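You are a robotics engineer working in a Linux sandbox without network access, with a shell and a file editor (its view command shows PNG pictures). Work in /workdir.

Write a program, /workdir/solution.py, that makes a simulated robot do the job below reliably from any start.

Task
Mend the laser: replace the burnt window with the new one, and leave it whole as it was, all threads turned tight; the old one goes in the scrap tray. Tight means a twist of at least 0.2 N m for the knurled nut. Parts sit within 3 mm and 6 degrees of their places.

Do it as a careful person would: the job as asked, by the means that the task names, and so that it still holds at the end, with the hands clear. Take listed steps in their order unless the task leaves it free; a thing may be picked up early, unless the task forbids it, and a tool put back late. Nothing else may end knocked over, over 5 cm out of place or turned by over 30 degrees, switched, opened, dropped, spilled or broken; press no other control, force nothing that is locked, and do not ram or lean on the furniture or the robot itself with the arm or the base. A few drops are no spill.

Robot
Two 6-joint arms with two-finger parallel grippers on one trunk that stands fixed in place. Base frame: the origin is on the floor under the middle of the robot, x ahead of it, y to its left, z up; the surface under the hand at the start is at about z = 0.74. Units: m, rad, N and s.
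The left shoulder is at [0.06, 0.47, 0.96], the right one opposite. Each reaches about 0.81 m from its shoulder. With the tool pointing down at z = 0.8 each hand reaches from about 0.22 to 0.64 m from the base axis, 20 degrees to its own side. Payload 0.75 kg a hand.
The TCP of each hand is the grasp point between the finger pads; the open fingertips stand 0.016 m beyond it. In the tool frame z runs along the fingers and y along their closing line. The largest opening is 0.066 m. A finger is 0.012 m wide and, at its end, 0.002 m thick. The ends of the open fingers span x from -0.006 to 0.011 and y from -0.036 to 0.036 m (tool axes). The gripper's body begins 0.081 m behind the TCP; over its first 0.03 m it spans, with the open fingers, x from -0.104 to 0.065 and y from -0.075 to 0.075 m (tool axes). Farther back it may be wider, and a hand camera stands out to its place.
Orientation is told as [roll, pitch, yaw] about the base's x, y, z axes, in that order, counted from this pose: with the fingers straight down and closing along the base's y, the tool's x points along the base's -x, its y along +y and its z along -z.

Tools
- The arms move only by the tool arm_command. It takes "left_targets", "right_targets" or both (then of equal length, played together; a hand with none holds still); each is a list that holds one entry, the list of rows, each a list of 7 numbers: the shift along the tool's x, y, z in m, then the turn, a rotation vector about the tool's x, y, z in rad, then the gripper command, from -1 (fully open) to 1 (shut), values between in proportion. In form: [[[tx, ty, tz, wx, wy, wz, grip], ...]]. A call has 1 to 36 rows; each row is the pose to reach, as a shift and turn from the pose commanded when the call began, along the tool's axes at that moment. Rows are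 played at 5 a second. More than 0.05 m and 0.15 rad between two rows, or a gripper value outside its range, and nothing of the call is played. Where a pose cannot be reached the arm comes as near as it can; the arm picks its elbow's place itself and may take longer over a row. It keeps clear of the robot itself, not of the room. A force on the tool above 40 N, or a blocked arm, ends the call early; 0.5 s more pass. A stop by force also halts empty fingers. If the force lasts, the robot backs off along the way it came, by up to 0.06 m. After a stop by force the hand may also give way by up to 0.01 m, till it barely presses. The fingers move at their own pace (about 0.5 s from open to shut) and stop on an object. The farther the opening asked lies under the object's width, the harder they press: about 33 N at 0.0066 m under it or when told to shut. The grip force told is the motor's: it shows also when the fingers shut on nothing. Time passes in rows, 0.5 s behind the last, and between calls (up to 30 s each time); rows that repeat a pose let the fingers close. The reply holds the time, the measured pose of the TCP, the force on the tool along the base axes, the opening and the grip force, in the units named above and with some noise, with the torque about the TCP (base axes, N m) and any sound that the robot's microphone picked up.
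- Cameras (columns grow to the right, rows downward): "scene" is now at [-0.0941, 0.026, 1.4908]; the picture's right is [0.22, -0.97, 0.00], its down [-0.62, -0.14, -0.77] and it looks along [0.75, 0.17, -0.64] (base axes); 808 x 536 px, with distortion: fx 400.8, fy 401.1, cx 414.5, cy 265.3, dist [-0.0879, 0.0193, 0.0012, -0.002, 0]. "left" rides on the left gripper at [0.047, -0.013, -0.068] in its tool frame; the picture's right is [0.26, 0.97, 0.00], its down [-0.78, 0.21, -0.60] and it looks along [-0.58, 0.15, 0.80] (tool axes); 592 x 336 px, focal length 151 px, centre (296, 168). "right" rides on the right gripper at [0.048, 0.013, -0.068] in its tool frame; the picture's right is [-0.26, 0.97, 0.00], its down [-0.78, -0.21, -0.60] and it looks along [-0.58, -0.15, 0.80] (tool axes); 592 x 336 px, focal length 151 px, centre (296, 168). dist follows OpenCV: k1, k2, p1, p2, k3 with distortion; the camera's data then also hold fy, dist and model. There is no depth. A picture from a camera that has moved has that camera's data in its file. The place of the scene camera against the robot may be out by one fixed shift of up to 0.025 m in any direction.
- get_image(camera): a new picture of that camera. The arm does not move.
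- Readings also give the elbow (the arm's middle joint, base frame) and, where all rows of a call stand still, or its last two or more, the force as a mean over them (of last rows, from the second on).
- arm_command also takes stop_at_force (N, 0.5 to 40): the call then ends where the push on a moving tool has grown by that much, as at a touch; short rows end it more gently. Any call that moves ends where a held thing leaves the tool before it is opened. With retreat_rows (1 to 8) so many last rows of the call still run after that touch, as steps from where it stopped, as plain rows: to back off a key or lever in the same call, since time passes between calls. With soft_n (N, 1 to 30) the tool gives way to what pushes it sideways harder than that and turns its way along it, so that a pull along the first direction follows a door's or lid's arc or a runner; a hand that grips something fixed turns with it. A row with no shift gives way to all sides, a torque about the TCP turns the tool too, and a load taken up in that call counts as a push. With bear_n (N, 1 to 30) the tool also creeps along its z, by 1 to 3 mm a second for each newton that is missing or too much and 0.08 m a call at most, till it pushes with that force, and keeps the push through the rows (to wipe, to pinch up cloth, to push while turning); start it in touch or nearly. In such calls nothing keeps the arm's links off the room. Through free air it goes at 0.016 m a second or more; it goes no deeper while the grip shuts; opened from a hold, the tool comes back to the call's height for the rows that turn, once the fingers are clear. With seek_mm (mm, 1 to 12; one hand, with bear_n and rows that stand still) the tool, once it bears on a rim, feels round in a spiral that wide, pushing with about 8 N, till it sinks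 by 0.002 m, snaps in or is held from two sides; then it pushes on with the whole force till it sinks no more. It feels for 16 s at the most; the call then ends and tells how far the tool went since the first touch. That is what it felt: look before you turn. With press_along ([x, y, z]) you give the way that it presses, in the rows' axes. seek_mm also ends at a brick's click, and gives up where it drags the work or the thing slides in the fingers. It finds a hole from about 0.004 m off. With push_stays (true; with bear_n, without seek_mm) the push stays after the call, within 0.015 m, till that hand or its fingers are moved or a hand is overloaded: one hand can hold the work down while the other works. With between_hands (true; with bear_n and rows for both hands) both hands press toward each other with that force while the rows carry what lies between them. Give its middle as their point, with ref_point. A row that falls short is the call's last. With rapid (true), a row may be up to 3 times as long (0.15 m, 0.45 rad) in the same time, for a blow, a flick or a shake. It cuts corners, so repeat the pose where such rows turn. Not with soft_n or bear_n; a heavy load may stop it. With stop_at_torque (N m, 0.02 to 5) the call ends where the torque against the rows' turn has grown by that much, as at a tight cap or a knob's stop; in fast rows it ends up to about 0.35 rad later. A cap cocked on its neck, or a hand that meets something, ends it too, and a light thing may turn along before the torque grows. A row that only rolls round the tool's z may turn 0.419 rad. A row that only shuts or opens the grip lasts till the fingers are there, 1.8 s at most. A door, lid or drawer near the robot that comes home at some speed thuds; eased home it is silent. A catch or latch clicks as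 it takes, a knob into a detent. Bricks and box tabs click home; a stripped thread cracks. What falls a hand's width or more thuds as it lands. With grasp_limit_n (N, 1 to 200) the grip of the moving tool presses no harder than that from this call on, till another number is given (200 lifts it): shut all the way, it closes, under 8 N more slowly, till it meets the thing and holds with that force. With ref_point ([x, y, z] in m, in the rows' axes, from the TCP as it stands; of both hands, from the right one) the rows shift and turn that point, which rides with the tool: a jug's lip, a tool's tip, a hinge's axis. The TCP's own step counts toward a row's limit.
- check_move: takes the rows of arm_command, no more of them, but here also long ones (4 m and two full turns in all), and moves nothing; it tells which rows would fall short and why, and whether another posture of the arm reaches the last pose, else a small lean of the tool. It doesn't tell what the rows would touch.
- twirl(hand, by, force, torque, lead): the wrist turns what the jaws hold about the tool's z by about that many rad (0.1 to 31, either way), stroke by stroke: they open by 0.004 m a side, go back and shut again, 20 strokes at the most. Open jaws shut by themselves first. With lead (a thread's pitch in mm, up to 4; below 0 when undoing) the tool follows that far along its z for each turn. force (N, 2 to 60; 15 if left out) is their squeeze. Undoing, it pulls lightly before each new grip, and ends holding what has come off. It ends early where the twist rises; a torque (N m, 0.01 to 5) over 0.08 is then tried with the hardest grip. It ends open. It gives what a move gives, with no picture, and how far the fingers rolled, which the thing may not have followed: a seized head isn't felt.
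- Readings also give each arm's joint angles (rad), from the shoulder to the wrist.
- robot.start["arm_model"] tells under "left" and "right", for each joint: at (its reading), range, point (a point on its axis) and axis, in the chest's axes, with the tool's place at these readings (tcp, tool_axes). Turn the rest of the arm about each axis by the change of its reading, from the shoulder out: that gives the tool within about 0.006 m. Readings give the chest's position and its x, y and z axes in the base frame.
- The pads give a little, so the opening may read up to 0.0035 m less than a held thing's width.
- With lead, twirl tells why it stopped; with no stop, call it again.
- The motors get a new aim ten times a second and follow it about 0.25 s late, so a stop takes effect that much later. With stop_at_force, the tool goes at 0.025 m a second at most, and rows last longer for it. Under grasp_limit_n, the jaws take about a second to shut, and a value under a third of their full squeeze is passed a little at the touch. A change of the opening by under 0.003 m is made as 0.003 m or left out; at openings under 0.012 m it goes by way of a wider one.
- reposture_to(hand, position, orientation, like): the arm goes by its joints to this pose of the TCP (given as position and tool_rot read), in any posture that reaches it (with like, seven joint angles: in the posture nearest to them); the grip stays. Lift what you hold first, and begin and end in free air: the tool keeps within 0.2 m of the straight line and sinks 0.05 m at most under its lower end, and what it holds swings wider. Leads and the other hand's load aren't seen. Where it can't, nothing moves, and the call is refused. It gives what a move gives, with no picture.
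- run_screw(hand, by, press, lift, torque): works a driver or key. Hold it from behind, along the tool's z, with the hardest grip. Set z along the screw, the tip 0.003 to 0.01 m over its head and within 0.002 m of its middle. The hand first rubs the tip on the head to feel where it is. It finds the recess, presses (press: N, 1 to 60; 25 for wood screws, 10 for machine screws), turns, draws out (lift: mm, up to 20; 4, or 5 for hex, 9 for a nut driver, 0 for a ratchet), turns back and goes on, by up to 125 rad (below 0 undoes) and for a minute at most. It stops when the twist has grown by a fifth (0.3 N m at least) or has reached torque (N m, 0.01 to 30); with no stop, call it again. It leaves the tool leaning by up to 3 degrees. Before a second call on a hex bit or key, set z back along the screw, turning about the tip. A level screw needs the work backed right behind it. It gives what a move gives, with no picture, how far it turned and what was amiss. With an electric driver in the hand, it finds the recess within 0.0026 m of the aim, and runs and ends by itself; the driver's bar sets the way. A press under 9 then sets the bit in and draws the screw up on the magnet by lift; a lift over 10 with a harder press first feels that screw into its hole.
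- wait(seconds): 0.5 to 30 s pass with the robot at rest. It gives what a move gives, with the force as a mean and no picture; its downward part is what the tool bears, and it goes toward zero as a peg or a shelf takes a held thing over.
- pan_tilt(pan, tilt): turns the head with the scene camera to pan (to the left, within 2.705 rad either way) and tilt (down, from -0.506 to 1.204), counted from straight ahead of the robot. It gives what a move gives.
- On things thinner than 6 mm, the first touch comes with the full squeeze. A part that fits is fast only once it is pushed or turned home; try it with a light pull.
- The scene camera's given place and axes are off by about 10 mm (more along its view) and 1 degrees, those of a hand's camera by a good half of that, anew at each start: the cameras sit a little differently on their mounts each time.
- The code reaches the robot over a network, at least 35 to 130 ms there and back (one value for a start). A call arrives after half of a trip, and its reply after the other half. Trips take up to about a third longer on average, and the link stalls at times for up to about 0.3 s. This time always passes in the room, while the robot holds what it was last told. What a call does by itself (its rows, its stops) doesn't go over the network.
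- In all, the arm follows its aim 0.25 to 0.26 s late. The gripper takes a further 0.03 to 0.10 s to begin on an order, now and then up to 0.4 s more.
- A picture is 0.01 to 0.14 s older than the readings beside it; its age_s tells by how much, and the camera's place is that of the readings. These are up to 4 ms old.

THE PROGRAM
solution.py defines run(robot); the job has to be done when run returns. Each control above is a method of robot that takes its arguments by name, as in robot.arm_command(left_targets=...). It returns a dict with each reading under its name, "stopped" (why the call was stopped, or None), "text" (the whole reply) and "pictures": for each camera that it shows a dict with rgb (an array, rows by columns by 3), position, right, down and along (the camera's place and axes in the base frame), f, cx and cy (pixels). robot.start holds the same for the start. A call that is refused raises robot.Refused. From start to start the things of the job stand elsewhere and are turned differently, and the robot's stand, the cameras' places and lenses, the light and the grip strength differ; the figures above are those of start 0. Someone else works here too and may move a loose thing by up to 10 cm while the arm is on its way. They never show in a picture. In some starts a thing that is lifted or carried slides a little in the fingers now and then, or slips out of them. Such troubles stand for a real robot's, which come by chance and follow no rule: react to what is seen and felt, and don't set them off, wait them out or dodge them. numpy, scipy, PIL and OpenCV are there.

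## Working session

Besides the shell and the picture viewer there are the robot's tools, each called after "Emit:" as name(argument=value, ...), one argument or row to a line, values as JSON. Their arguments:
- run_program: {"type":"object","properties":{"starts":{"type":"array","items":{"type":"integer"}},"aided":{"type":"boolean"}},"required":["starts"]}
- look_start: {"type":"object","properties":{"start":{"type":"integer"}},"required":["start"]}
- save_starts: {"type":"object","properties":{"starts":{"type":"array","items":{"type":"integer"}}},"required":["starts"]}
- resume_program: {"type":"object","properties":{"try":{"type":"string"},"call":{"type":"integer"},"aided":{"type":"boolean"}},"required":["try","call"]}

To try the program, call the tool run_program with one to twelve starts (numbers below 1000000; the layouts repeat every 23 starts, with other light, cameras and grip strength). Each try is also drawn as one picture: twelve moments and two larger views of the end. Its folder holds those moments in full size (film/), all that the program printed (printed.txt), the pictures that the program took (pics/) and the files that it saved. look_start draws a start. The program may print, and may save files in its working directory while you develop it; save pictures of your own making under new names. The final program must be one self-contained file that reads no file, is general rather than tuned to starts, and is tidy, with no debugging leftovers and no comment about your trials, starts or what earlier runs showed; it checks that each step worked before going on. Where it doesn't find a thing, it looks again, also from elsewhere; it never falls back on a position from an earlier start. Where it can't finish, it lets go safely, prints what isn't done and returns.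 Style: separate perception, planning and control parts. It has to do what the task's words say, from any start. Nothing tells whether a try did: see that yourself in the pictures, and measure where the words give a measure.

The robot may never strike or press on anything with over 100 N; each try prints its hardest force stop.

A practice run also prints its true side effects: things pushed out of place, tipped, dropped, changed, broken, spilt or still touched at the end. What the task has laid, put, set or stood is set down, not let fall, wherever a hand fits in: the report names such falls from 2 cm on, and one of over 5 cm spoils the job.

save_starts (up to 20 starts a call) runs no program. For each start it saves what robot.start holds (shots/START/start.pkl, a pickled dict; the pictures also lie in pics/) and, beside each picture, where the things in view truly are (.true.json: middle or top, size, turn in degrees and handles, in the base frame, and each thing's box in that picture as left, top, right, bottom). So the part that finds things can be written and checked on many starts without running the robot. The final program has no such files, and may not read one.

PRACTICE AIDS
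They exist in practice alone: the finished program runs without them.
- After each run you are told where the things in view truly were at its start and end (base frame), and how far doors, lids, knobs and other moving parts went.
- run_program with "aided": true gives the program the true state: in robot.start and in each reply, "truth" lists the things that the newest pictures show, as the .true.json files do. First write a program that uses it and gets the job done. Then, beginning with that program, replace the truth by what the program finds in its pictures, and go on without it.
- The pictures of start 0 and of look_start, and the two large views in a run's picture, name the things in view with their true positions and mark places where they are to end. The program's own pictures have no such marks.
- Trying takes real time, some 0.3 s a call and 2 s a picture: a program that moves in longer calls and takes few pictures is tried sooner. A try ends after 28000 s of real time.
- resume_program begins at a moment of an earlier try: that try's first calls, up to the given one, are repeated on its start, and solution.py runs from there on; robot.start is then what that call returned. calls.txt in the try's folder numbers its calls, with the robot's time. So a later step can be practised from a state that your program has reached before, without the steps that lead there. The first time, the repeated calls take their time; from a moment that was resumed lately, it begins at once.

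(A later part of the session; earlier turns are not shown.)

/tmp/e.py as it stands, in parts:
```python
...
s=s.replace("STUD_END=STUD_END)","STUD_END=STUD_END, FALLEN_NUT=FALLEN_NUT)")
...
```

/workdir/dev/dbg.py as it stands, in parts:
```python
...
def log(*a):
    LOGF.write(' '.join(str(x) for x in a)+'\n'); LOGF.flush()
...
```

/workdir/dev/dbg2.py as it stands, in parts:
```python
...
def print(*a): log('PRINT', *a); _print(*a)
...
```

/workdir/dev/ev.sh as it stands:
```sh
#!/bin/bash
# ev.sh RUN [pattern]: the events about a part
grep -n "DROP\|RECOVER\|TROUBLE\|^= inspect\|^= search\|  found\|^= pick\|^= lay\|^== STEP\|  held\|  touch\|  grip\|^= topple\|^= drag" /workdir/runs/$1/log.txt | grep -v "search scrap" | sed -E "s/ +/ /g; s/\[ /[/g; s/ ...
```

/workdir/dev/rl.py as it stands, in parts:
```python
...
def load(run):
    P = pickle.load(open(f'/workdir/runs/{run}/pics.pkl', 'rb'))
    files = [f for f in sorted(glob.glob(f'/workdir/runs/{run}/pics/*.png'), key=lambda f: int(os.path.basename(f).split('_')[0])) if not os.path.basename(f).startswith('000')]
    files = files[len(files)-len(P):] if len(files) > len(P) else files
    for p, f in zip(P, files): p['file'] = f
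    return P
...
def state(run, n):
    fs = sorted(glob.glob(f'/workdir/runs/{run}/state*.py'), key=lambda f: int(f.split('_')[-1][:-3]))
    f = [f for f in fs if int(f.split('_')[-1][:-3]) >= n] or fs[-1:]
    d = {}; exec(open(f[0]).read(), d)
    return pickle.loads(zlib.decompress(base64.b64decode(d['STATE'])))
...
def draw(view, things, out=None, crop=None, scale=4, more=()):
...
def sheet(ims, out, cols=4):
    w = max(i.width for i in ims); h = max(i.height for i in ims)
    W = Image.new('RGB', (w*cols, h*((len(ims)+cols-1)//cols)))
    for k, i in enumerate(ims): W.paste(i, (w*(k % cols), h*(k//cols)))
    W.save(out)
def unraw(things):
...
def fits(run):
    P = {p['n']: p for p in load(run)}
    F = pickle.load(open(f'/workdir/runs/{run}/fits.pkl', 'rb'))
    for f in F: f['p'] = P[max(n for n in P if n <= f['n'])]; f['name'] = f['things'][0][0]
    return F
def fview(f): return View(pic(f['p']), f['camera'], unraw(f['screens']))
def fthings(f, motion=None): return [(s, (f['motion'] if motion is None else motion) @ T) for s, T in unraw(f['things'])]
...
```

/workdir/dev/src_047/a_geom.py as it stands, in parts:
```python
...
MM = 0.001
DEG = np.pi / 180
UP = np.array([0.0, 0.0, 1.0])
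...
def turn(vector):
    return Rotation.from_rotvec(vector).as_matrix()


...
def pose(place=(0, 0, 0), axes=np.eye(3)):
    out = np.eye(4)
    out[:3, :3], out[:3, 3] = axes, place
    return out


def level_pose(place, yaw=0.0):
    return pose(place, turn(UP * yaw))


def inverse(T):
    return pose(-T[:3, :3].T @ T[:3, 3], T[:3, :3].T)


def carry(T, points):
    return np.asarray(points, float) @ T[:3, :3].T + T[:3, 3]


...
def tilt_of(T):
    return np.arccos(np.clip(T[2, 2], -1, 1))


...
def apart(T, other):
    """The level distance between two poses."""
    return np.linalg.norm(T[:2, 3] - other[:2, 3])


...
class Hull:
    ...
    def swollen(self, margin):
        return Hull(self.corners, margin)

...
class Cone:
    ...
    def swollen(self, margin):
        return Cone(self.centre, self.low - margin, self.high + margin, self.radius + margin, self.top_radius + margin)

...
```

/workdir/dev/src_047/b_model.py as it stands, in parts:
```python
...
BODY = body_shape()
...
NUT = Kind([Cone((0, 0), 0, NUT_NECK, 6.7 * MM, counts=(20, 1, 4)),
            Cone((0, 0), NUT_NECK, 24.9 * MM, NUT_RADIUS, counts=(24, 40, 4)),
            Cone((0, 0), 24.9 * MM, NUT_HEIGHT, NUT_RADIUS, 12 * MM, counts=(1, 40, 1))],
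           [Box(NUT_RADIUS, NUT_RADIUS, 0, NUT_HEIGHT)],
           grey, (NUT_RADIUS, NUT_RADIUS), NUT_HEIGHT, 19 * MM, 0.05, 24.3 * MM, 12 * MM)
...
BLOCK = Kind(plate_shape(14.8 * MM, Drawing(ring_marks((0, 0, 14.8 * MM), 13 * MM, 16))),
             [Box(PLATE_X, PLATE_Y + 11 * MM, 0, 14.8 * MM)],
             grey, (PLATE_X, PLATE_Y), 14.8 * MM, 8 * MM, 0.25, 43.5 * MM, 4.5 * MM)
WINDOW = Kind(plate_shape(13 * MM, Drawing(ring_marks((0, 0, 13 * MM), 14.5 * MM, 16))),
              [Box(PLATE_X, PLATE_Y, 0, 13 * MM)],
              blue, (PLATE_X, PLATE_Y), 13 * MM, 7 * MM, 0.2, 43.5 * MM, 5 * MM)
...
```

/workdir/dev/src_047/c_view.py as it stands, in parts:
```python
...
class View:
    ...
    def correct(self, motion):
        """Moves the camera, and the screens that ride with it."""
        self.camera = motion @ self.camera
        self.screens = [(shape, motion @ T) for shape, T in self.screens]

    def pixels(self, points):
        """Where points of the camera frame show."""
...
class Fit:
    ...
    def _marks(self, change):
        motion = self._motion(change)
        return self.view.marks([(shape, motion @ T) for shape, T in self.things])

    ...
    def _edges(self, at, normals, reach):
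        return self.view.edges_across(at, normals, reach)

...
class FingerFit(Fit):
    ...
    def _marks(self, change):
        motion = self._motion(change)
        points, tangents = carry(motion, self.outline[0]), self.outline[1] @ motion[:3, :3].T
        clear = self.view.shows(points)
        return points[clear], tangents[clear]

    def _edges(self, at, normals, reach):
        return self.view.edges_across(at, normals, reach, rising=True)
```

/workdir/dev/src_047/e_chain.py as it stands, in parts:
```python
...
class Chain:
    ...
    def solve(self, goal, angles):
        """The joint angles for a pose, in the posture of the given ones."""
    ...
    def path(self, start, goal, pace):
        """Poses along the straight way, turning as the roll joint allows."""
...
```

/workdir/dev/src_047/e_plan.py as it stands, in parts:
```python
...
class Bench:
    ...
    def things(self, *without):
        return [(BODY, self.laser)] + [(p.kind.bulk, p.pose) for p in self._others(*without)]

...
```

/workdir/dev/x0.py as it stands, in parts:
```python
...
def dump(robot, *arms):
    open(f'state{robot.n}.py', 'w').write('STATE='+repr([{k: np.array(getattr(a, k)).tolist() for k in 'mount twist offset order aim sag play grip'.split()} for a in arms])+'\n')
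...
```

View /tmp/a.png

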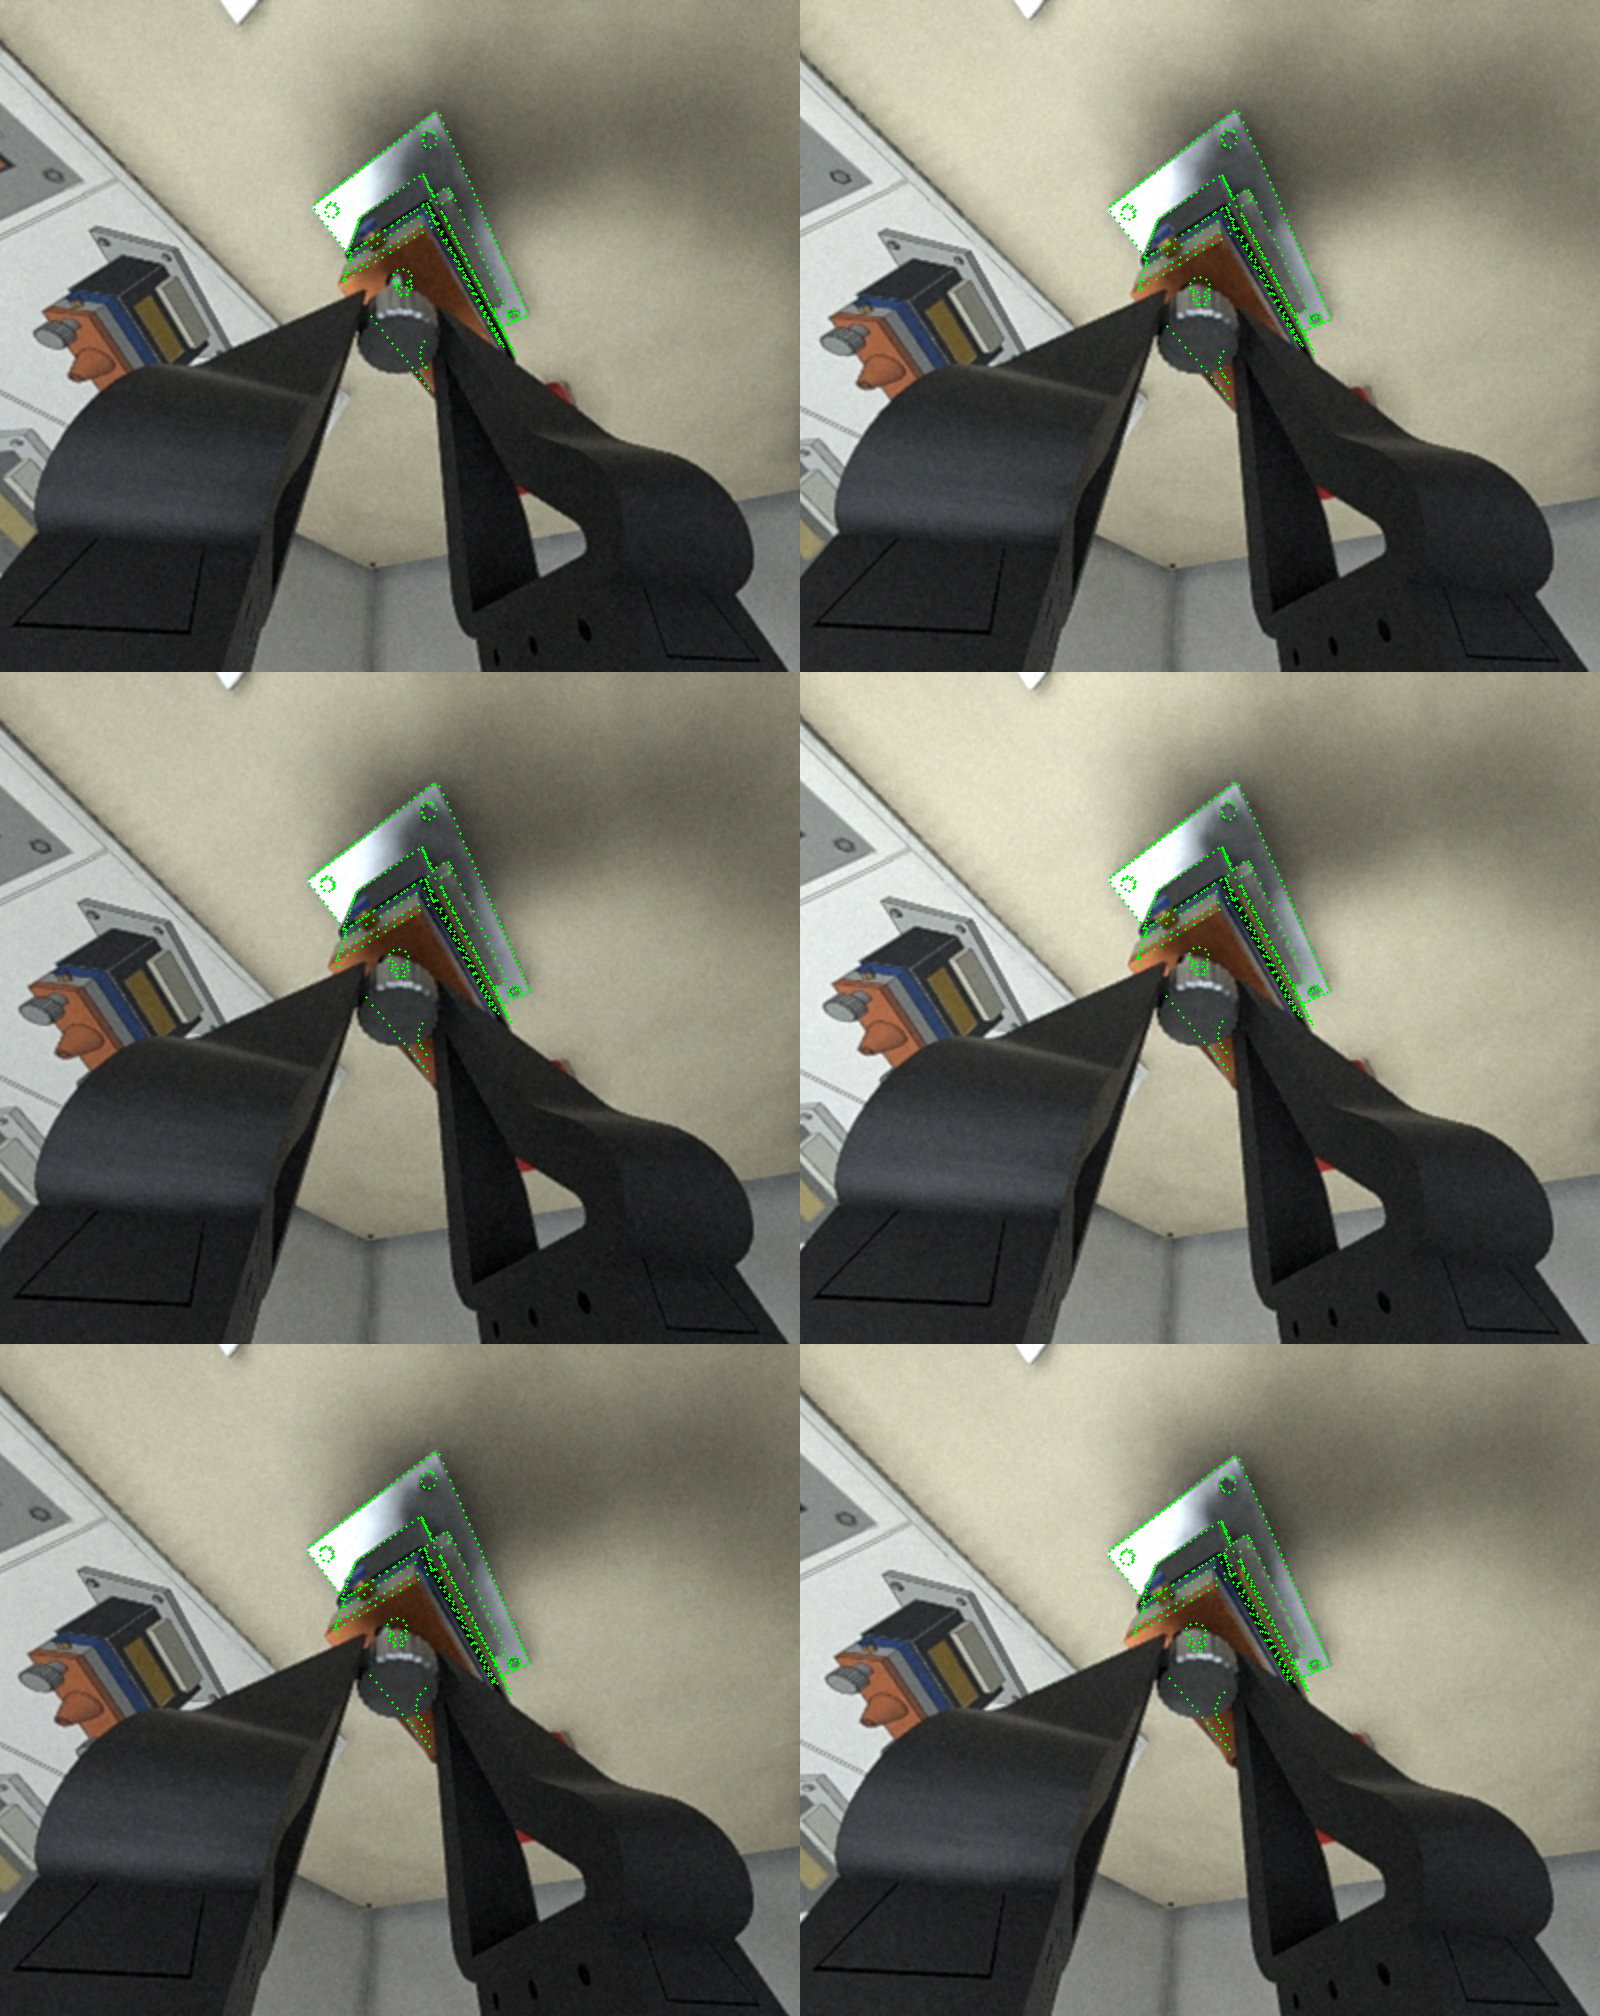

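```bash
cd /workdir; cat > /tmp/nutacc.py <<'E'
import re,glob,sys,ast,numpy as np
np.set_printoptions(precision=1,suppress=True,linewidth=250)
num=lambda s: np.array([float(x) for x in re.findall(r'-?\d+\.?\d*',s)])
LAS={5:(493,110),6:(493,110),14:(493,110),21:(493,110),8:(443,110),20:(443,110)}
for d in sorted(glob.glob('runs/04[5-9]_start*')+glob.glob('runs/05*_start*')):
    L=open(d+'/log.txt').read().split('\n'); las=np.array(LAS.get(int(d.split('start')[1])%23,(443,10)),float)
    step=None; seq=[]
    def flush():
        if seq: print(d[5:],step[14:19],las.astype(int),' '.join(seq[:9]), len(seq))
    for i,l in enumerate(L):
        if l.startswith('== '): flush(); seq=[]; step=l
        if step and 'screw the' in step and l.startswith('  held'):
            tr=ast.literal_eval(l[l.index('[(',l.index(' in ')):]) if '[(' in l else []
            stud=las+(0,48 if 'left' in step else -48)
            t=[x for x in tr if np.hypot(*(np.array(x[1][:2])-stud))<15]
        if step and 'screw the' in step and l.startswith('  toseat') and t:
            e=num(l)[:2]-(np.array(t[0][1][:2])-stud); seq.append(f'({e[0]:+.1f},{e[1]:+.1f})')
E
python3 /tmp/nutacc.py
```

```text
045_start132 the l [443  10] (-0.3,+0.8) (-0.9,+0.0) (-1.0,+0.4) (-0.7,-0.0) (-0.6,+0.3) 5
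045_start132 the r [443  10] (+0.9,-0.2) (+0.6,+0.2) (+1.1,-0.2) (+0.9,-0.3) 4
045_start234 the l [443  10] (+0.8,+1.2) (-0.0,+0.1) (+0.3,+0.6) (-0.2,+0.2) (+0.2,+0.4) 5
045_start234 the r [443  10] (-1.7,+0.9) (-1.2,+0.6) (-0.8,+1.2) (-0.6,+0.5) (+0.0,+0.4) (-0.3,+0.7) 6
045_start237 the l [443  10] (-1.1,+0.9) (-0.2,+0.6) (+0.1,+0.4) (-0.4,-0.2) 4
045_start237 the r [443  10] (-0.8,+0.4) (-0.4,-0.1) (-0.2,-0.5) (-0.3,-0.3) 4
045_start243 the l [443  10] (-2.0,-0.4) (-0.8,-0.7) (-0.7,-0.7) (-0.2,-0.6) 4
045_start243 the r [443  10] (-0.1,+0.8) (+0.4,+0.9) (-0.5,+0.5) (-0.1,+0.6) 4
045_start249 the l [443  10] (-0.9,+0.8) (-0.2,+0.4) (-0.2,+1.4) (-0.2,+0.7) 4
045_start249 the r [443  10] (+0.0,+0.1) (-0.4,+0.2) (+0.2,+0.4) (+0.1,+0.5) 4
045_start252 the l [443  10] (-1.6,+1.2) (+0.2,-0.1) (-0.3,+0.1) (-0.5,+0.3) 4
045_start252 the r [443  10] (-1.4,-0.1) (-0.1,-0.1) (-0.0,-0.0) (+0.1,-0.1) 4
045_start255 the l [443  10] (-0.8,+1.4) (+0.5,+0.8) (-0.5,+0.8) (+0.3,+0.0) (+0.1,-0.0) 5
045_start255 the r [443  10] (-1.1,+1.0) (-0.6,-0.1) (-0.8,+0.5) (+0.0,+0.0) 4
045_start270 the l [443  10] (-0.5,+0.7) (-0.5,+0.9) (+0.1,+0.6) (-0.2,+0.6) (-0.3,+0.3) 5
045_start270 the r [443  10] (+1.2,+0.6) (+0.4,-0.3) (+0.5,-0.6) (+0.9,-0.2) 4
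045_start273 the l [443 110] (+0.0,+0.6) (+0.2,+0.4) (-0.1,+0.3) (+0.2,+0.4) 4
045_start273 the r [443 110] (+2.1,+0.7) (+0.5,+0.3) (+0.4,+0.1) (+0.1,-0.1) 4
045_start274 the l [493 110] (-1.7,+1.0) (-0.5,-0.0) (-0.6,-0.5) (-0.9,-0.7) (-0.6,-0.4) 5
045_start274 the r [493 110] (+1.4,-1.0) (+1.2,-1.2) (+1.0,-0.7) (+1.6,-1.0) 4
046_start299 the l [443  10] (-1.9,+1.3) (-0.8,+1.0) (-0.7,+0.6) (-0.9,+0.0) 4
046_start299 the r [443  10] (+0.3,+0.8) (+0.0,+0.5) (-0.7,-0.3) (-1.3,-0.4) 4
046_start300 the l [443  10] (-1.7,+0.7) (-1.0,-0.1) (-0.8,+0.4) (-0.7,-0.2) 4
046_start300 the r [443  10] (+0.8,+0.4) (+0.1,-0.5) (+0.3,-0.4) (+0.6,-0.2) 4
046_start302 the l [443  10] (-1.5,+0.5) (+0.0,+1.3) (+0.2,+1.0) (-0.3,+0.7) (+0.4,+1.4) (-0.5,+1.1) (-0.6,+0.6) 7
046_start302 the r [443  10] (+0.4,-0.1) (+0.9,-0.1) (+0.4,-0.3) (+1.6,-0.5) (+2.1,-0.5) (+2.0,-1.2) (+1.8,-0.6) (+0.6,-0.2) (+1.8,-0.8) 9
046_start305 the l [493 110] (-0.4,+1.5) (-0.2,+0.8) (-0.3,+0.1) (-0.5,+0.1) 4
046_start305 the r [493 110] (+1.3,-0.2) (+0.5,-0.8) (+0.4,-0.8) (+0.9,-0.4) (+0.7,-1.0) 5
046_start306 the l [443  10] (-1.2,+0.4) (-0.1,+1.0) (-0.3,+0.8) (-0.3,+0.7) 4
046_start306 the r [443  10] (-1.9,+2.1) (-2.0,+0.8) (-1.5,+1.3) (-1.3,+1.1) 4
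046_start307 the l [443 110] (+0.0,+1.0) (+0.4,+0.9) (+0.7,+0.6) (+0.4,-0.1) (+0.4,+0.2) (+0.3,-0.2) 6
046_start307 the r [443 110] (+0.6,-0.2) (+0.3,+0.0) (-0.1,+0.2) (-0.3,-0.1) 4
046_start308 the l [443  10] (-0.7,-1.3) (-1.0,-0.4) (-1.2,-0.6) (-1.1,-0.6) (-0.3,-1.3) (-1.1,-1.0) 6
046_start308 the r [443  10] (-0.7,-1.0) (+0.5,-0.2) (+0.0,-0.5) (+0.8,+0.8) 4
046_start309 the l [443  10] (-0.8,+0.9) (-0.1,+0.5) (-0.4,+0.5) (-0.7,-0.1) (-0.5,+0.1) 5
046_start309 the r [443  10] (-1.0,+1.4) (-1.1,+0.5) (-1.3,+0.1) (-0.9,+0.7) 4
047_start311 the l [443  10] (-1.2,+0.4) (-1.1,+0.2) (-0.4,+0.3) (-0.8,-0.6) (-0.6,-0.3) (-0.8,+0.1) (-0.2,+0.2) (-0.6,-0.6) (-0.9,-0.3) 11
047_start311 the r [443  10] (-0.5,+0.8) (-0.8,+0.1) (-1.1,-0.1) (-0.6,-0.4) 4
047_start312 the l [443  10] (-1.6,+1.6) (-1.2,+1.3) (-1.1,+1.1) (-1.1,+0.5) (-0.9,+0.1) 5
047_start312 the r [443  10] (-1.9,+1.4) (-1.8,+1.1) (-1.7,+0.4) (-1.3,+0.3) 4
047_start313 the l [493 110] (-0.2,+1.2) (-0.3,-0.3) (-0.6,-0.2) (-0.1,+0.0) 4
047_start313 the r [493 110] (+0.5,-0.5) (+0.4,-0.4) (+0.8,-0.5) (-0.1,-1.0) (+0.5,-0.9) 5
047_start317 the l [443  10] (-0.9,+0.5) (-0.6,-0.1) (-1.2,+0.3) (-0.5,+0.2) (-0.7,-0.3) 5
047_start317 the r [443  10] (-0.4,+0.0) (+0.2,-0.2) (+0.1,-0.3) (+0.6,-0.3) 4
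047_start318 the l [443  10] (-0.6,+1.2) (-0.6,-0.1) (-0.2,+0.3) (+0.0,-0.2) 4
047_start318 the r [443  10] (-0.3,+0.0) (+0.1,-0.3) (-0.1,-0.6) (+0.4,-0.4) 4
047_start319 the l [443 110] (-0.4,+0.9) (-0.1,+0.8) (+0.6,+0.7) (-0.2,-0.1) 4
047_start319 the r [443 110] (+0.7,+0.9) (+2.6,+0.1) (+4.1,-0.4) (+5.3,+0.2) (+5.7,-0.6) (+6.9,-0.2) (+6.8,+0.3) (+7.5,-0.2) (+7.8,-0.5) 24
047_start320 the l [493 110] (-1.6,+1.6) (-0.5,+0.9) (-0.2,+0.8) (-0.4,-0.1) (-0.8,-0.4) (-0.6,-0.2) 6
047_start320 the r [493 110] (+1.2,-0.4) (+0.0,-0.3) (+0.1,-0.5) (+0.5,-1.1) 4
```

```bash
cd /workdir; cat > dev/t_sight.py <<'E'
exec(open('/workdir/dev/rl.py').read())
LAS={5:(493,110),6:(493,110),14:(493,110),21:(493,110),8:(443,110),20:(443,110)}
def dataset(pattern='04[5-9]_start*'):
    D=[]
    for d in sorted(glob.glob('/workdir/runs/'+pattern)):
        run=os.path.basename(d); las=np.array(LAS.get(int(d.split('start')[1])%23,(443,10)),float)*MM
        try: F=fits(run)
        except Exception as e: print(run,e); continue
        for g,f in zip(F,F[1:]):
            if g['name']=='NUT' and f['name']=='BODY' and g['n']==f['n'] and len(f['things'])>=4 and g['score']>.5:
                N=g['motion']@g['things'][0][1]; L=f['things'][0][1]
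                if apart(N,L)>0.06 or N[2,3]>0.915 or g['doubt'][3]>0.6*MM: continue
                c=carry(N,UP*12.8*MM)
                t=[np.array(t['centre']) for t in f['p']['truth'] if t['name']=='knurled nut' and np.linalg.norm(np.array(t['centre'])-c)<0.02]
                if t: D.append(dict(run=run,f=f,N=N,true=t[0]-np.r_[las,0.74]+L[:3,3]))
    return D
def nview(d):
    v=fview(d['f']); v.screens=[s for s in v.screens if s[0]]+swollen([(NUT.shape,d['N'])],1.5*MM); return v
E
cat > /tmp/a.py <<'E'
exec(open('/workdir/dev/t_sight.py').read())
D=dataset(); pickle.dump(D,open('/tmp/D.pkl','wb')); print(len(D))
a=[d for d in D if d['run']=='047_start319' and d['f']['n']>600][:4]
ims=[]
for d in a[:3]:
    v=nview(d); f=d['f']
    print(f['n'], (carry(inverse(f['motion'])@d['N'],UP*12.8*MM)-d['true'])*1000)
    ims.append(draw(v,fthings(f),scale=6,crop=(240,45,380,200),more=[fthings(f,np.eye(4))]))
sheet(ims[1:3],'/tmp/a.png',2)
E
python3 /tmp/a.py
```

```text
253
621 [ 0.91  0.92 -0.26]
624 [ 3.11  0.14 -0.06]
629 [ 4.46 -0.25  0.04]
```

View /tmp/a.png

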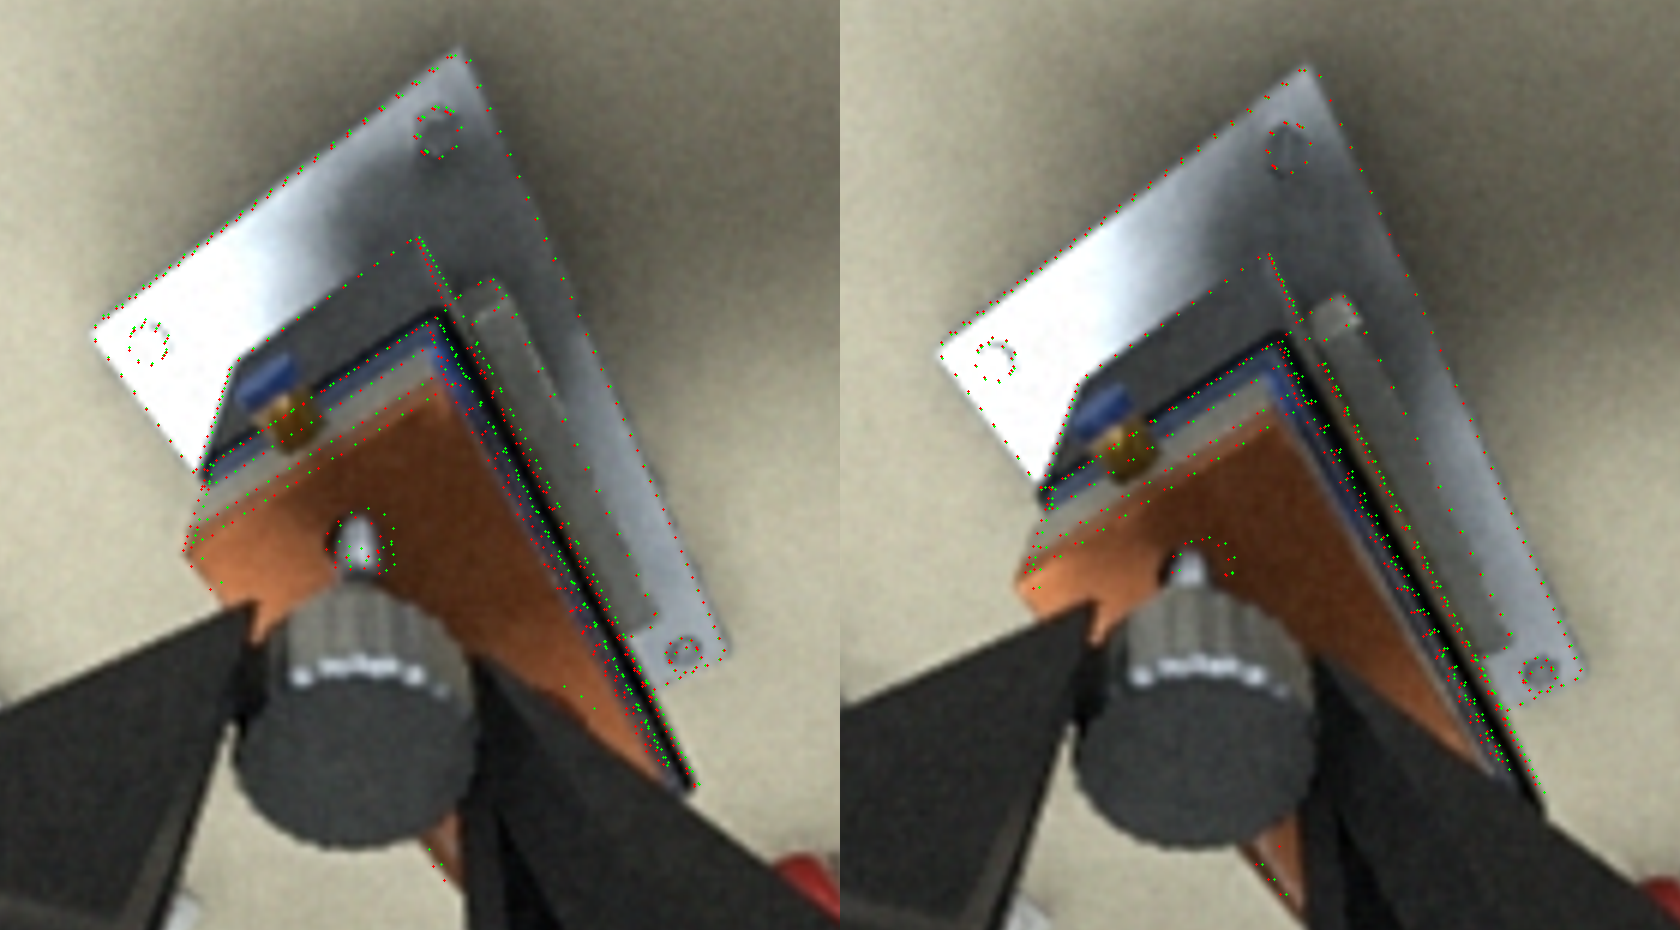

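```bash
cd /workdir; cat > /tmp/b.py <<'E'
import sys
exec(open('/workdir/dev/t_sight.py').read())
D=pickle.load(open('/tmp/D.pkl','rb'))
BASEP=[s for s in BODY if not isinstance(s,Drawing)]
def variant(name,v,things):
    if 'B' in name:
        keep=[t for t in things if t[0] is not WINDOW.shape and t[0] is not BLOCK.shape]
        v.screens+=[t for t in things if t[0] is WINDOW.shape or t[0] is BLOCK.shape]; things=keep
    return things
class Fit2(Fit):
    def _refine(self, change, widths):
        view, to_camera = self.view, inverse(self.view.camera)
        axes = to_camera[:3, :3] @ self.pivot[:3, :3]
        prior = np.diag(self.doubt ** -2.0)
        for width in widths:
            points, tangents = self._marks(change)
            if len(points) < 12:
                return None
            points = carry(to_camera, points)
            normals = view.normals(points, tangents @ to_camera[:3, :3].T)
            at=view.pixels(points)
            d=at[:,None]-at[None]; across=(d*normals[:,None]).sum(2); along2=(d**2).sum(2)-across**2
            k=np.exp(-along2/(2*4.0**2))*(normals@normals.T)**8
            own=(k*(abs(across)<0.25)).sum(1); w=own/np.maximum((k*np.exp(-across**2/(2*2.5**2))).sum(1),own)
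            offset, strength = self._edges(at, normals, np.ceil(2.5 * width + 1))
            depth = points[:, 2:]
            pull = view.focal[0] / depth * np.c_[normals, -(normals * points[:, :2]).sum(axis=1)[:, None] / depth]
            lever = points - carry(to_camera @ self.pivot, change[3:])
            slopes = np.c_[np.cross(lever, pull) @ axes, pull @ axes]
            step = np.zeros(6)
            for _ in range(4):
                miss = offset - (slopes @ step)[:, None]
                vote = strength * np.exp(-0.5 * (miss / width) ** 2)
                total = vote.sum(axis=1)
                weighted = slopes.T * (w*total / (total + 0.2) / self.NOISE_PX ** 2)
                stiffness = weighted @ slopes + prior
                mean_miss = (vote * miss).sum(axis=1) / (total + 1e-9)
                step += np.linalg.solve(stiffness, weighted @ mean_miss - prior @ (change + step))
            change = change + step
        return change, (vote.max(axis=1)*w).sum()/w.sum(), len(points), np.sqrt(np.diag(np.linalg.inv(stiffness)))
def trial(d,name,rng,iters=3):
    v=nview(d); f=d['f']; things=variant(name,v,unraw(f['things'])); N=d['N']; pivot=f['pivot']
    c=carry(inverse(f['motion'])@N,UP*12.8*MM)
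    # start from the logged result, put right by the truth at the nut, then disturbed
    W=pose(pivot[:3,3]+UP*0.15)
    M=W@pose(rng.normal(size=3)*0.7*MM,turn(rng.normal(size=3)*0.008))@inverse(W)@pose((d['true']-c)*(1,1,0))@inverse(f['motion'])
    v.correct(M); N=M@N; pivot=M@pivot
    for i in range(iters):
        if 'W' in name: fit=(Fit2 if 'C' in name else Fit)(v,things,pose(pivot[:3,3]+UP*0.15),[0.012]*3+[1.0*MM]*3,3)
        else: fit=(Fit2 if 'C' in name else Fit)(v,things,pose(pivot[:3,3]),[0.012]*3+[2.5*MM]*3,3)
        M=inverse(fit.motion); v.correct(M); N=M@N; pivot=M@pivot
    return np.r_[(carry(N,UP*12.8*MM)-d['true'])*1000,fit.score]
S=[d for i,d in enumerate(D) if i%4==1 or d['run'] in('047_start319','046_start302') and i%2]
for name in sys.argv[1:]:
    rng=np.random.default_rng(0); E=np.array([trial(d,name,rng) for d in S]); r=np.hypot(E[:,0],E[:,1])
    print(name,len(S),'mean',E.mean(0),'rms %.2f p90 %.2f max %.2f'%(np.sqrt((r**2).mean()),np.percentile(r,90),r.max()),'minscore %.2f'%E[:,3].min(),[(S[i]['run'][-3:],S[i]['f']['n'],round(r[i],1)) for i in np.argsort(-r)[:4]],flush=True)
E
export OMP_NUM_THREADS=1 OPENBLAS_NUM_THREADS=1; (time python3 /tmp/b.py A B W > /tmp/o1) 2>&1 | grep real & (python3 /tmp/b.py BW C > /tmp/o2); wait; cat /tmp/o1 /tmp/o2 | sed 's/np.float64//g'
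```

```text
real	1m35.217s
A 74 mean [-0.14  0.22  0.07  0.78] rms 1.41 p90 1.70 max 8.34 minscore 0.64 [('319', 657, (8.3)), ('312', 1076, (2.5)), ('302', 860, (2.3)), ('132', 544, (2.0))]
B 74 mean [-0.22  0.2   0.07  0.79] rms 1.03 p90 1.60 max 2.51 minscore 0.69 [('312', 1076, (2.5)), ('132', 671, (1.9)), ('299', 753, (1.8)), ('274', 607, (1.8))]
W 74 mean [ 0.09  0.27 -0.1   0.77] rms 1.18 p90 1.82 max 3.59 minscore 0.63 [('319', 689, (3.6)), ('319', 678, (2.9)), ('319', 657, (2.6)), ('302', 860, (2.1))]
BW 74 mean [ 0.04  0.26 -0.11  0.79] rms 1.12 p90 1.70 max 3.22 minscore 0.64 [('319', 689, (3.2)), ('319', 678, (2.7)), ('319', 657, (2.1)), ('319', 640, (1.9))]
C 74 mean [-0.05  0.29  0.    0.79] rms 1.37 p90 1.82 max 6.71 minscore 0.64 [('319', 657, (6.7)), ('319', 689, (2.9)), ('302', 860, (2.4)), ('312', 1076, (2.4))]
```

```bash
cd /workdir; python3 - <<'E'
s=open('/tmp/b.py').read()
s=s.replace("    return things\n","""    if 'L' in name: things=[(BASEP if t[0] is BODY else t[0],t[1]) for t in things]
    if 'F' in name:
        v.screens+=[(BODY[1:3],things[0][1])]; things=[(BODY[:1]+BODY[4:] if t[0] is BODY else t[0],t[1]) for t in things]
    return things
""",1)
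open('/tmp/b.py','w').write(s)
E
export OMP_NUM_THREADS=1 OPENBLAS_NUM_THREADS=1; (python3 /tmp/b.py BL BF  > /tmp/o1) & (python3 /tmp/b.py BC BFC > /tmp/o2); wait; cat /tmp/o1 /tmp/o2 | sed 's/np.float64//g'
```

```text
BL 74 mean [-0.09  0.24  0.02  0.8 ] rms 1.04 p90 1.59 max 2.51 minscore 0.73 [('312', 1076, (2.5)), ('132', 671, (1.9)), ('299', 753, (1.8)), ('132', 544, (1.7))]
BF 74 mean [0.07 0.24 0.01 0.81] rms 1.36 p90 1.81 max 5.95 minscore 0.73 [('319', 766, (5.9)), ('319', 689, (3.0)), ('312', 1076, (2.5)), ('132', 671, (2.0))]
BC 74 mean [-0.13  0.3   0.01  0.8 ] rms 1.07 p90 1.64 max 2.53 minscore 0.69 [('312', 1076, (2.5)), ('132', 544, (1.9)), ('132', 671, (1.8)), ('302', 860, (1.7))]
BFC 74 mean [ 0.01  0.32 -0.06  0.82] rms 1.25 p90 1.80 max 3.15 minscore 0.72 [('319', 689, (3.2)), ('312', 1076, (2.6)), ('319', 678, (2.2)), ('132', 671, (2.0))]
```

```bash
cd /workdir; for s in 321 322; do echo "=== $s"; dev/ev.sh 047_start$s | awk '/DROP/{f=1} f' | head -24; done;  echo == 312; dev/ev.sh 047_start312 | awk '/DROP/{f=1} /STEP take off the nozzle/{f=0} f' | grep -v "inspect.*None\|search new\|RECOVER" | sed -E 's/\(\[38. 1[34]. 753\][^)]*\)//' | cut -c1-150
```

```text
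=== 321
224:-- DROP left nut at [434.2 66. 968.7]
227:!! TROUBLE in lay: dropped for practice
230:-- RECOVER state11_159
334:= inspect [432. 78. 855.] [0. 0. 0.] -> [418.1 59. 867.4] [69.5 -69.4 -69.1] [([173 290 752] 32 64) ([443 -38 868] -90 0)]
335:= search left nut [418.1 59. 867.4] [69.5 -69.4 -69.1] [([173 290 752] 32 64) ([443 -38 868] -90 0)]
347:!! TROUBLE in _find: the left nut is not where it was
350:-- RECOVER state11_196
399:= inspect [480. 78. 740.] [0. 0. 0.] -> None [([443 -38 868] -90 0)]
465:= inspect [186. 288. 740.] [0. 0. 0.] -> None [([173 290 752] 32 64) ([443 -38 868] -90 0)]
557:= inspect [477. -66. 740.] [0. 0. 0.] -> None [([173 290 752] 32 64) ([443 -38 868] -90 0)]
585:!! TROUBLE in search: the left nut is nowhere to be seen
588:-- RECOVER state11_277
637:= inspect [480. 81. 740.] [0. 0. 0.] -> None [([443 -38 868] -90 0)]
703:= inspect [186. 288. 740.] [0. 0. 0.] -> None [([173 290 752] 32 64) ([443 -38 868] -90 0)]
795:= inspect [477. -66. 740.] [0. 0. 0.] -> None [([173 290 752] 32 64) ([443 -38 868] -90 0)]
823:!! TROUBLE in search: the left nut is nowhere to be seen
826:-- RECOVER state11_357
875:= inspect [480. 81. 740.] [0. 0. 0.] -> None [([443 -38 868] -90 0)]
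940:= inspect [183. 285. 740.] [0. 0. 0.] -> None [([173 290 752] 32 64) ([443 -38 868] -90 0)]
1032:= inspect [477. -66. 740.] [0. 0. 0.] -> None [([173 290 752] 32 64) ([443 -38 868] -90 0)]
1059:!! TROUBLE in search: the left nut is nowhere to be seen
1062:-- RECOVER state11_436
1111:= inspect [480. 81. 740.] [0. 0. 0.] -> None [([443 -38 868] -90 0)]
1177:= inspect [183. 288. 740.] [0. 0. 0.] -> None [([173 290 752] 32 64) ([443 -38 868] -90 0)]
=== 322
362:-- DROP right nut at [400.1 -81.9 958. ]
365:!! TROUBLE in lay: dropped for practice
368:-- RECOVER state10_262
446:= inspect [414. -51. 855.] [0. 0. 0.] -> [408.2 -40.6 868.2] [90.2 1. 1. ] [([383 129 753] 102 0)]
447:= search right nut [408.2 -40.6 868.2] [90.2 1. 1. ] [([383 129 753] 102 0)]
454:= search new window [303.9 -36.4 740. ] [0. 0. -0.] [([304 -33 746] 89 0) ([443 10 826] -90 0)]
524:= inspect [384. 129. 740.] [0. 0. 0.] -> [379.4 126.2 738.7] [0.2 -0.3 0. ] [([383 129 753] 102 0)]
525:= search left nut [379.4 126.2 738.7] [0.2 -0.3 0. ] [([383 129 753] 102 0)]
538:!! TROUBLE in _find: the right nut is not where it was
541:-- RECOVER state10_311
661:= inspect [402. 27. 740.] [0. 0. 0.] -> None [([383 129 753] 102 0)]
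728:= inspect [399. 51. 740.] [0. 0. 0.] -> None [([383 129 753] 102 0)]
748:= inspect [480. -63. 740.] [0. 0. 0.] -> None [([383 129 753] 102 0)]
771:= inspect [477. 84. 740.] [0. 0. 0.] -> None [([383 129 753] 102 0)]
784:!! TROUBLE in search: the right nut is nowhere to be seen
787:-- RECOVER state10_394
910:= inspect [399. 48. 740.] [0. 0. 0.] -> None [([383 129 753] 102 0)]
978:= inspect [402. 24. 740.] [0. 0. 0.] -> None [([383 129 753] 102 0)]
997:= inspect [480. -63. 740.] [0. 0. 0.] -> None [([383 129 753] 102 0)]
1020:= inspect [477. 84. 740.] [0. 0. 0.] -> None [([383 129 753] 102 0)]
1033:!! TROUBLE in search: the right nut is nowhere to be seen
1036:-- RECOVER state10_480
1158:= inspect [402. 24. 740.] [0. 0. 0.] -> None [([383 129 753] 102 0)]
1226:= inspect [399. 48. 740.] [0. 0. 0.] -> None [([383 129 753] 102 0)]
== 312
346:-- DROP right nut at [443.4 -31.7 868.9]
349:!! TROUBLE in unscrew: dropped for practice
409:= inspect [339. -24. 740.] [0. 0. 0.] -> [350.7 -31.8 752. ] [64.3 -76.1 -76.3] [([402 427 753] 100 0) ([338 -30 753] 83 90)]
410:= search right nut [350.7 -31.8 752. ] [64.3 -76.1 -76.3] [([402 427 753] 100 0) ([338 -30 753] 83 90)]
429:!! TROUBLE in _find: the right nut is not where it was
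520:= inspect [339. -24. 740.] [0. 0. 0.] -> [326. -21. 752.1] [73.5 62.4 62.4] [([402 427 753] 100 0) ([338 -30 753] 83 90)]
521:= search right nut [326. -21. 752.1] [73.5 62.4 62.4] [([402 427 753] 100 0) ([338 -30 753] 83 90)]
547: found [325.9 -21.4 753.3] [73.1 63. 63. ] [([402 427 753] 100 0) ([338 -30 753] 83 90)]
553: found [326.7 -23.2 753.7] [73.1 63.1 63.1] [([402 427 753] 100 0) ([338 -30 753] 83 90)]
557: grip 24.2 [-0.7 0.4 -0.8] 2
559:!! TROUBLE in pick: it slipped out of the fingers
658:= inspect [342. -27. 740.] [0. 0. 0.] -> [327.4 -25.5 752.4] [70.6 67. 67.1] [([402 427 753] 100 0) ([340 -32 753] 88 90)]
659:= search right nut [327.4 -25.5 752.4] [70.6 67. 67.1] [([402 427 753] 100 0) ([340 -32 753] 88 90)]
681: found [327.9 -23.9 752.9] [70.7 66.8 66.9] [([402 427 753] 100 0) ([340 -32 753] 88 90)]
687: found [328.6 -24.5 753.6] [70.7 66.8 66.9] [([402 427 753] 100 0) ([340 -32 753] 88 90)]
695: grip 24.2 [0.1 0.3 0.1] 6
699: held [327.9 -26.8 767.6] [70.3 68. 65.6] in [-18.1 0.2 8.9] [([402 427 753] 100 0) ([338 -35 766] 88 90)]
700:= pick right done in 16
705:-- DROP right nut at [377.5 -71.6 920.7]
708:!! TROUBLE in lay: dropped for practice
946:= inspect [324. -189. 740.] [0. 0. 0.] -> [346.8 -190.5 769.4] [179.5 -0. -0.9] [([402 427 753] 100 0) ([351 -198 757] 24 180)]
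947:= search right nut [346.8 -190.5 769.4] [179.5 -0. -0.9] [([402 427 753] 100 0) ([351 -198 757] 24 180)]
957: found [350. -194.6 771.4] [179.5 -0. -1. ] [([402 427 753] 100 0) ([351 -198 757] 24 180)]
963: found [352.4 -192.6 772.8] [179.4 -0. -1. ] [([402 427 753] 100 0) ([351 -198 757] 24 180)]
967: grip 24.6 [-0.1 -0.1 -0.2] 2
971: held [351.4 -192.6 792.3] [174.1 44.5 -0.4] in [-9.4 0.2 0.9] [([402 427 753] 100 0) ([349 -200 775] 24 180)]
972:= pick right done in 13
979: held [450. -219.6 781.9] [-89.9 -0.4 0.1] in [-9.4 0.2 1. ] [([402 427 753] 100 0) ([450 -215 779] 3 91)]
984: touch 2.3 2
989: found [454.6 -215.6 755.7] [-89.9 -0.3 0.3] [([402 427 753] 100 0) ([454 -212 753] 1 90)]
990:= lay right done in 11
1002: found [452. -215.8 756.5] [-89.9 -0.4 0.4] [([402 427 753] 100 0) ([454 -212 753] 1 90)]
1009: found [454.1 -217.2 756.5] [-89.8 -0.5 0.5] [([402 427 753] 100 0) ([454 -212 753] 1 90)]
1014: grip 24.2 [0.5 -0.4 0.4] 3
1018: held [454.6 -218.5 776.6] [-89.6 -0.6 0.5] in [-17.5 0.1 20.8] [([402 427 753] 100 0) ([453 -212 773] 2 90)]
1019:= pick right done in 17
1023: held [450.1 -220.2 780.9] [-90.2 0.3 -0. ] in [-17.7 0.1 21. ] [([402 427 753] 100 0) ([449 -214 778] 1 90)]
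1028: touch 3.5 2
1033: found [450.1 -216.8 755.1] [-90. -1. 1.] [([402 427 753] 100 0) ([451 -210 753] 1 90)]
1034:= lay right done in 8
1042: found [448.7 -215.2 755.8] [-90. -1.2 1.2] [([402 427 753] 100 0) ([451 -210 753] 1 90)]
1048: found [451.2 -215.7 756.1] [-90. -1.2 1.2] [([402 427 753] 100 0) ([451 -210 753] 1 90)]
1054: grip 24.3 [-0.5 0. 0.3] 4
1058: held [451.2 -216.5 775.7] [-90. -1.8 1.2] in [-16.9 0. 19.8] [([402 427 753] 100 0) ([449 -210 772] 2 90)]
1059:= pick right done in 13
1063: held [448.9 -219.9 781.2] [-90.4 0.5 0.3] in [-16.9 0.1 19.9] [([402 427 753] 100 0) ([447 -214 778] 0 90)]
1068: touch 3.3 2
1073: found [449.5 -218.5 755.2] [-90. -0.3 0.3] [([402 427 753] 100 0) ([450 -212 753] 0 90)]
1074:= lay right done in 8
1079: found [447.7 -216.9 755.4] [-90. -0. 0.] [([402 427 753] 100 0) ([450 -212 753] 0 90)]
1084: found [449.9 -218. 755.9] [-90. -0.1 0.1] [([402 427 753] 100 0) ([450 -212 753] 0 90)]
1089: grip 24.2 [0.7 0.3 0.8] 3
1093: held [449.7 -217.5 778.1] [-89.6 -0.1 0.2] in [-16.7 0.1 19.3] [([402 427 753] 100 0) ([448 -211 775] 1 89)]
1094:= pick right done in 10
1098: held [449.2 -219.1 782. ] [-90.4 0.5 0.1] in [-16.8 0.1 19.6] [([402 427 753] 100 0) ([448 -212 779] 1 90)]
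1103: touch 3.0 2
1108: found [451.1 -216.6 754.8] [-90. -0.8 0.8] [([402 427 753] 100 0) ([452 -210 753] 1 90)]
1109:= lay right done in 8
1114: found [449.3 -214.7 755.8] [-89.9 -0. 0. ] [([402 427 753] 100 0) ([452 -210 753] 1 90)]
1120: found [451.5 -215.5 756. ] [-89.9 -0.2 0.2] [([402 427 753] 100 0) ([452 -210 753] 1 90)]
1126: grip 24.2 [1.1 0.4 0.3] 4
1130: held [449.9 -218.2 774.6] [-90.1 -0.3 0.7] in [-17.5 0.1 20.1] [([402 427 753] 100 0) ([449 -211 772] 2 90)]
1131:= pick right done in 12
1135: held [449.5 -219.6 780.6] [-90.2 0.2 -0.1] in [-17.7 0.1 20.4] [([402 427 753] 100 0) ([448 -212 778] 2 90)]
1140: touch 3.0 2
1145: found [450.1 -217.7 754.8] [-90. -0.4 0.4] [([402 427 753] 100 0) ([451 -211 753] 2 90)]
1146:= lay right done in 8
1186:= inspect [447. -204. 740.] [0. 0. 0.] -> [450.6 -216.8 752.5] [2.7 -125.4 -126.6] [([402 427 753] 100 0) ([451 -211 753] 2 90)]
1187:= search right nut [450.6 -216.8 752.5] [2.7 -125.4 -126.6] [([402 427 753] 100 0) ([451 -211 753] 2 90)]
1199: found [449.3 -217. 754.4] [2.3 -125.6 -126.9] [([402 427 753] 100 0) ([451 -211 753] 2 90)]
1205: found [451.4 -216.9 755.4] [2.4 -125.5 -126.8] [([402 427 753] 100 0) ([451 -211 753] 2 90)]
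1217: grip 24.2 [-0.8 -0.7 -1.1] 10
1221: held [449.6 -220.9 769.9] [1. -125.8 -125.7] in [-16.3 0. 21.6] [([402 427 753] 100 0) ([448 -214 767] 2 91)]
1222:= pick right done in 22
1231: held [302. -157.3 783.6] [-0.4 126.3 127.7] in [-15.9 0. 22. ] [([402 427 753] 100 0) ([300 -150 781] 1 87)]
1236: touch 2.6 2
1241: found [299.5 -158.1 754.1] [0.7 -127. -126.9] [([402 427 753] 100 0) ([299 -151 753] 1 90)]
1242:= lay right done in 13
1250: found [296.8 -156.2 755. ] [0.2 127.2 127.2] [([402 427 753] 100 0) ([299 -151 753] 1 90)]
1260: found [299.2 -157. 755.4] [0.2 127.2 127.2] [([402 427 753] 100 0) ([299 -151 753] 1 90)]
1270: grip 24.2 [-0.7 -0.5 -0.9] 8
1274: held [298.9 -157.7 774.9] [0.8 127.3 127.1] in [-12.2 0. 25. ] [([402 427 753] 100 0) ([297 -151 772] 1 90)]
1275:= pick right done in 22
1283: held [420.2 -133.2 770.4] [0.2 -10.5 -179.3] in [-12.5 0. 25.8] [([402 427 753] 100 0) ([420 -140 782] 19 8)]
1288: touch 1.5 2
1293: found [423.1 -128.6 739.1] [0. -0. -180.] [([402 427 753] 100 0) ([423 -138 753] 19 0)]
1294:= lay right done in 12
```

```bash
cd /workdir; cat > dev/t_fall.py <<'E'
exec(open('/workdir/dev/rl.py').read())
def inspections(pattern):
    """one entry a picture in which a fallen nut was looked for"""
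    D=[]
    for d in sorted(glob.glob('/workdir/runs/'+pattern)):
        run=os.path.basename(d); F=fits(run); by={}
        for f in F:
            if f['name']=='FALLEN_NUT' or f['name']=='NUT' and abs(f['doubt'][2]-0.15)<1e-9: by.setdefault(f['n'],[]).append(f)
        seen=[]
        for n,fs in by.items():
            f=fs[0]; guess=f['things'][0][1]
            key=np.r_[guess[:3,3],f['camera'][:3,3]]
            if any(abs(key-k).max()<0.012 for k in seen): continue
            seen.append(key)
            t=[t for t in f['p']['truth'] if t['name']=='knurled nut' and np.linalg.norm((np.array(t['centre'])-guess[:3,3]-UP*0.012))<0.035]
            D.append(dict(run=run,n=n,f=f,guess=level_pose(guess[:3,3]),true=t[0] if t else None,best=max(fs,key=lambda f:f['score']),laser=state(run,n)['laser']))
    return D
E
cat > /tmp/a.py <<'E'
exec(open('/workdir/dev/t_fall.py').read())
D=inspections('04[67]_start*'); pickle.dump(D,open('/tmp/N.pkl','wb')); print(len(D), sum(d['true'] is not None for d in D))
ims=[]
for d in D:
    if d['true'] is None and d['best']['score']<0.68: continue
    f=d['best']; T=fthings(f)[0][1]
    try: im=draw(fview(f),fthings(f),crop='auto').resize((260,260))
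    except Exception: continue
    ImageDraw.Draw(im).text((3,3),f"{d['run'][1:3]}-{d['run'][-3:]} {d['n']} s{f['score']:.2f} t{tilt_of(T)/DEG:.0f} true {d['true'] and d['true']['tilt']}",fill=(255,0,255)); ims.append(im)
print(len(ims)); sheet(ims[:42],'/tmp/a.png',6)
E
python3 /tmp/a.py
```

```text
104 60
68
```

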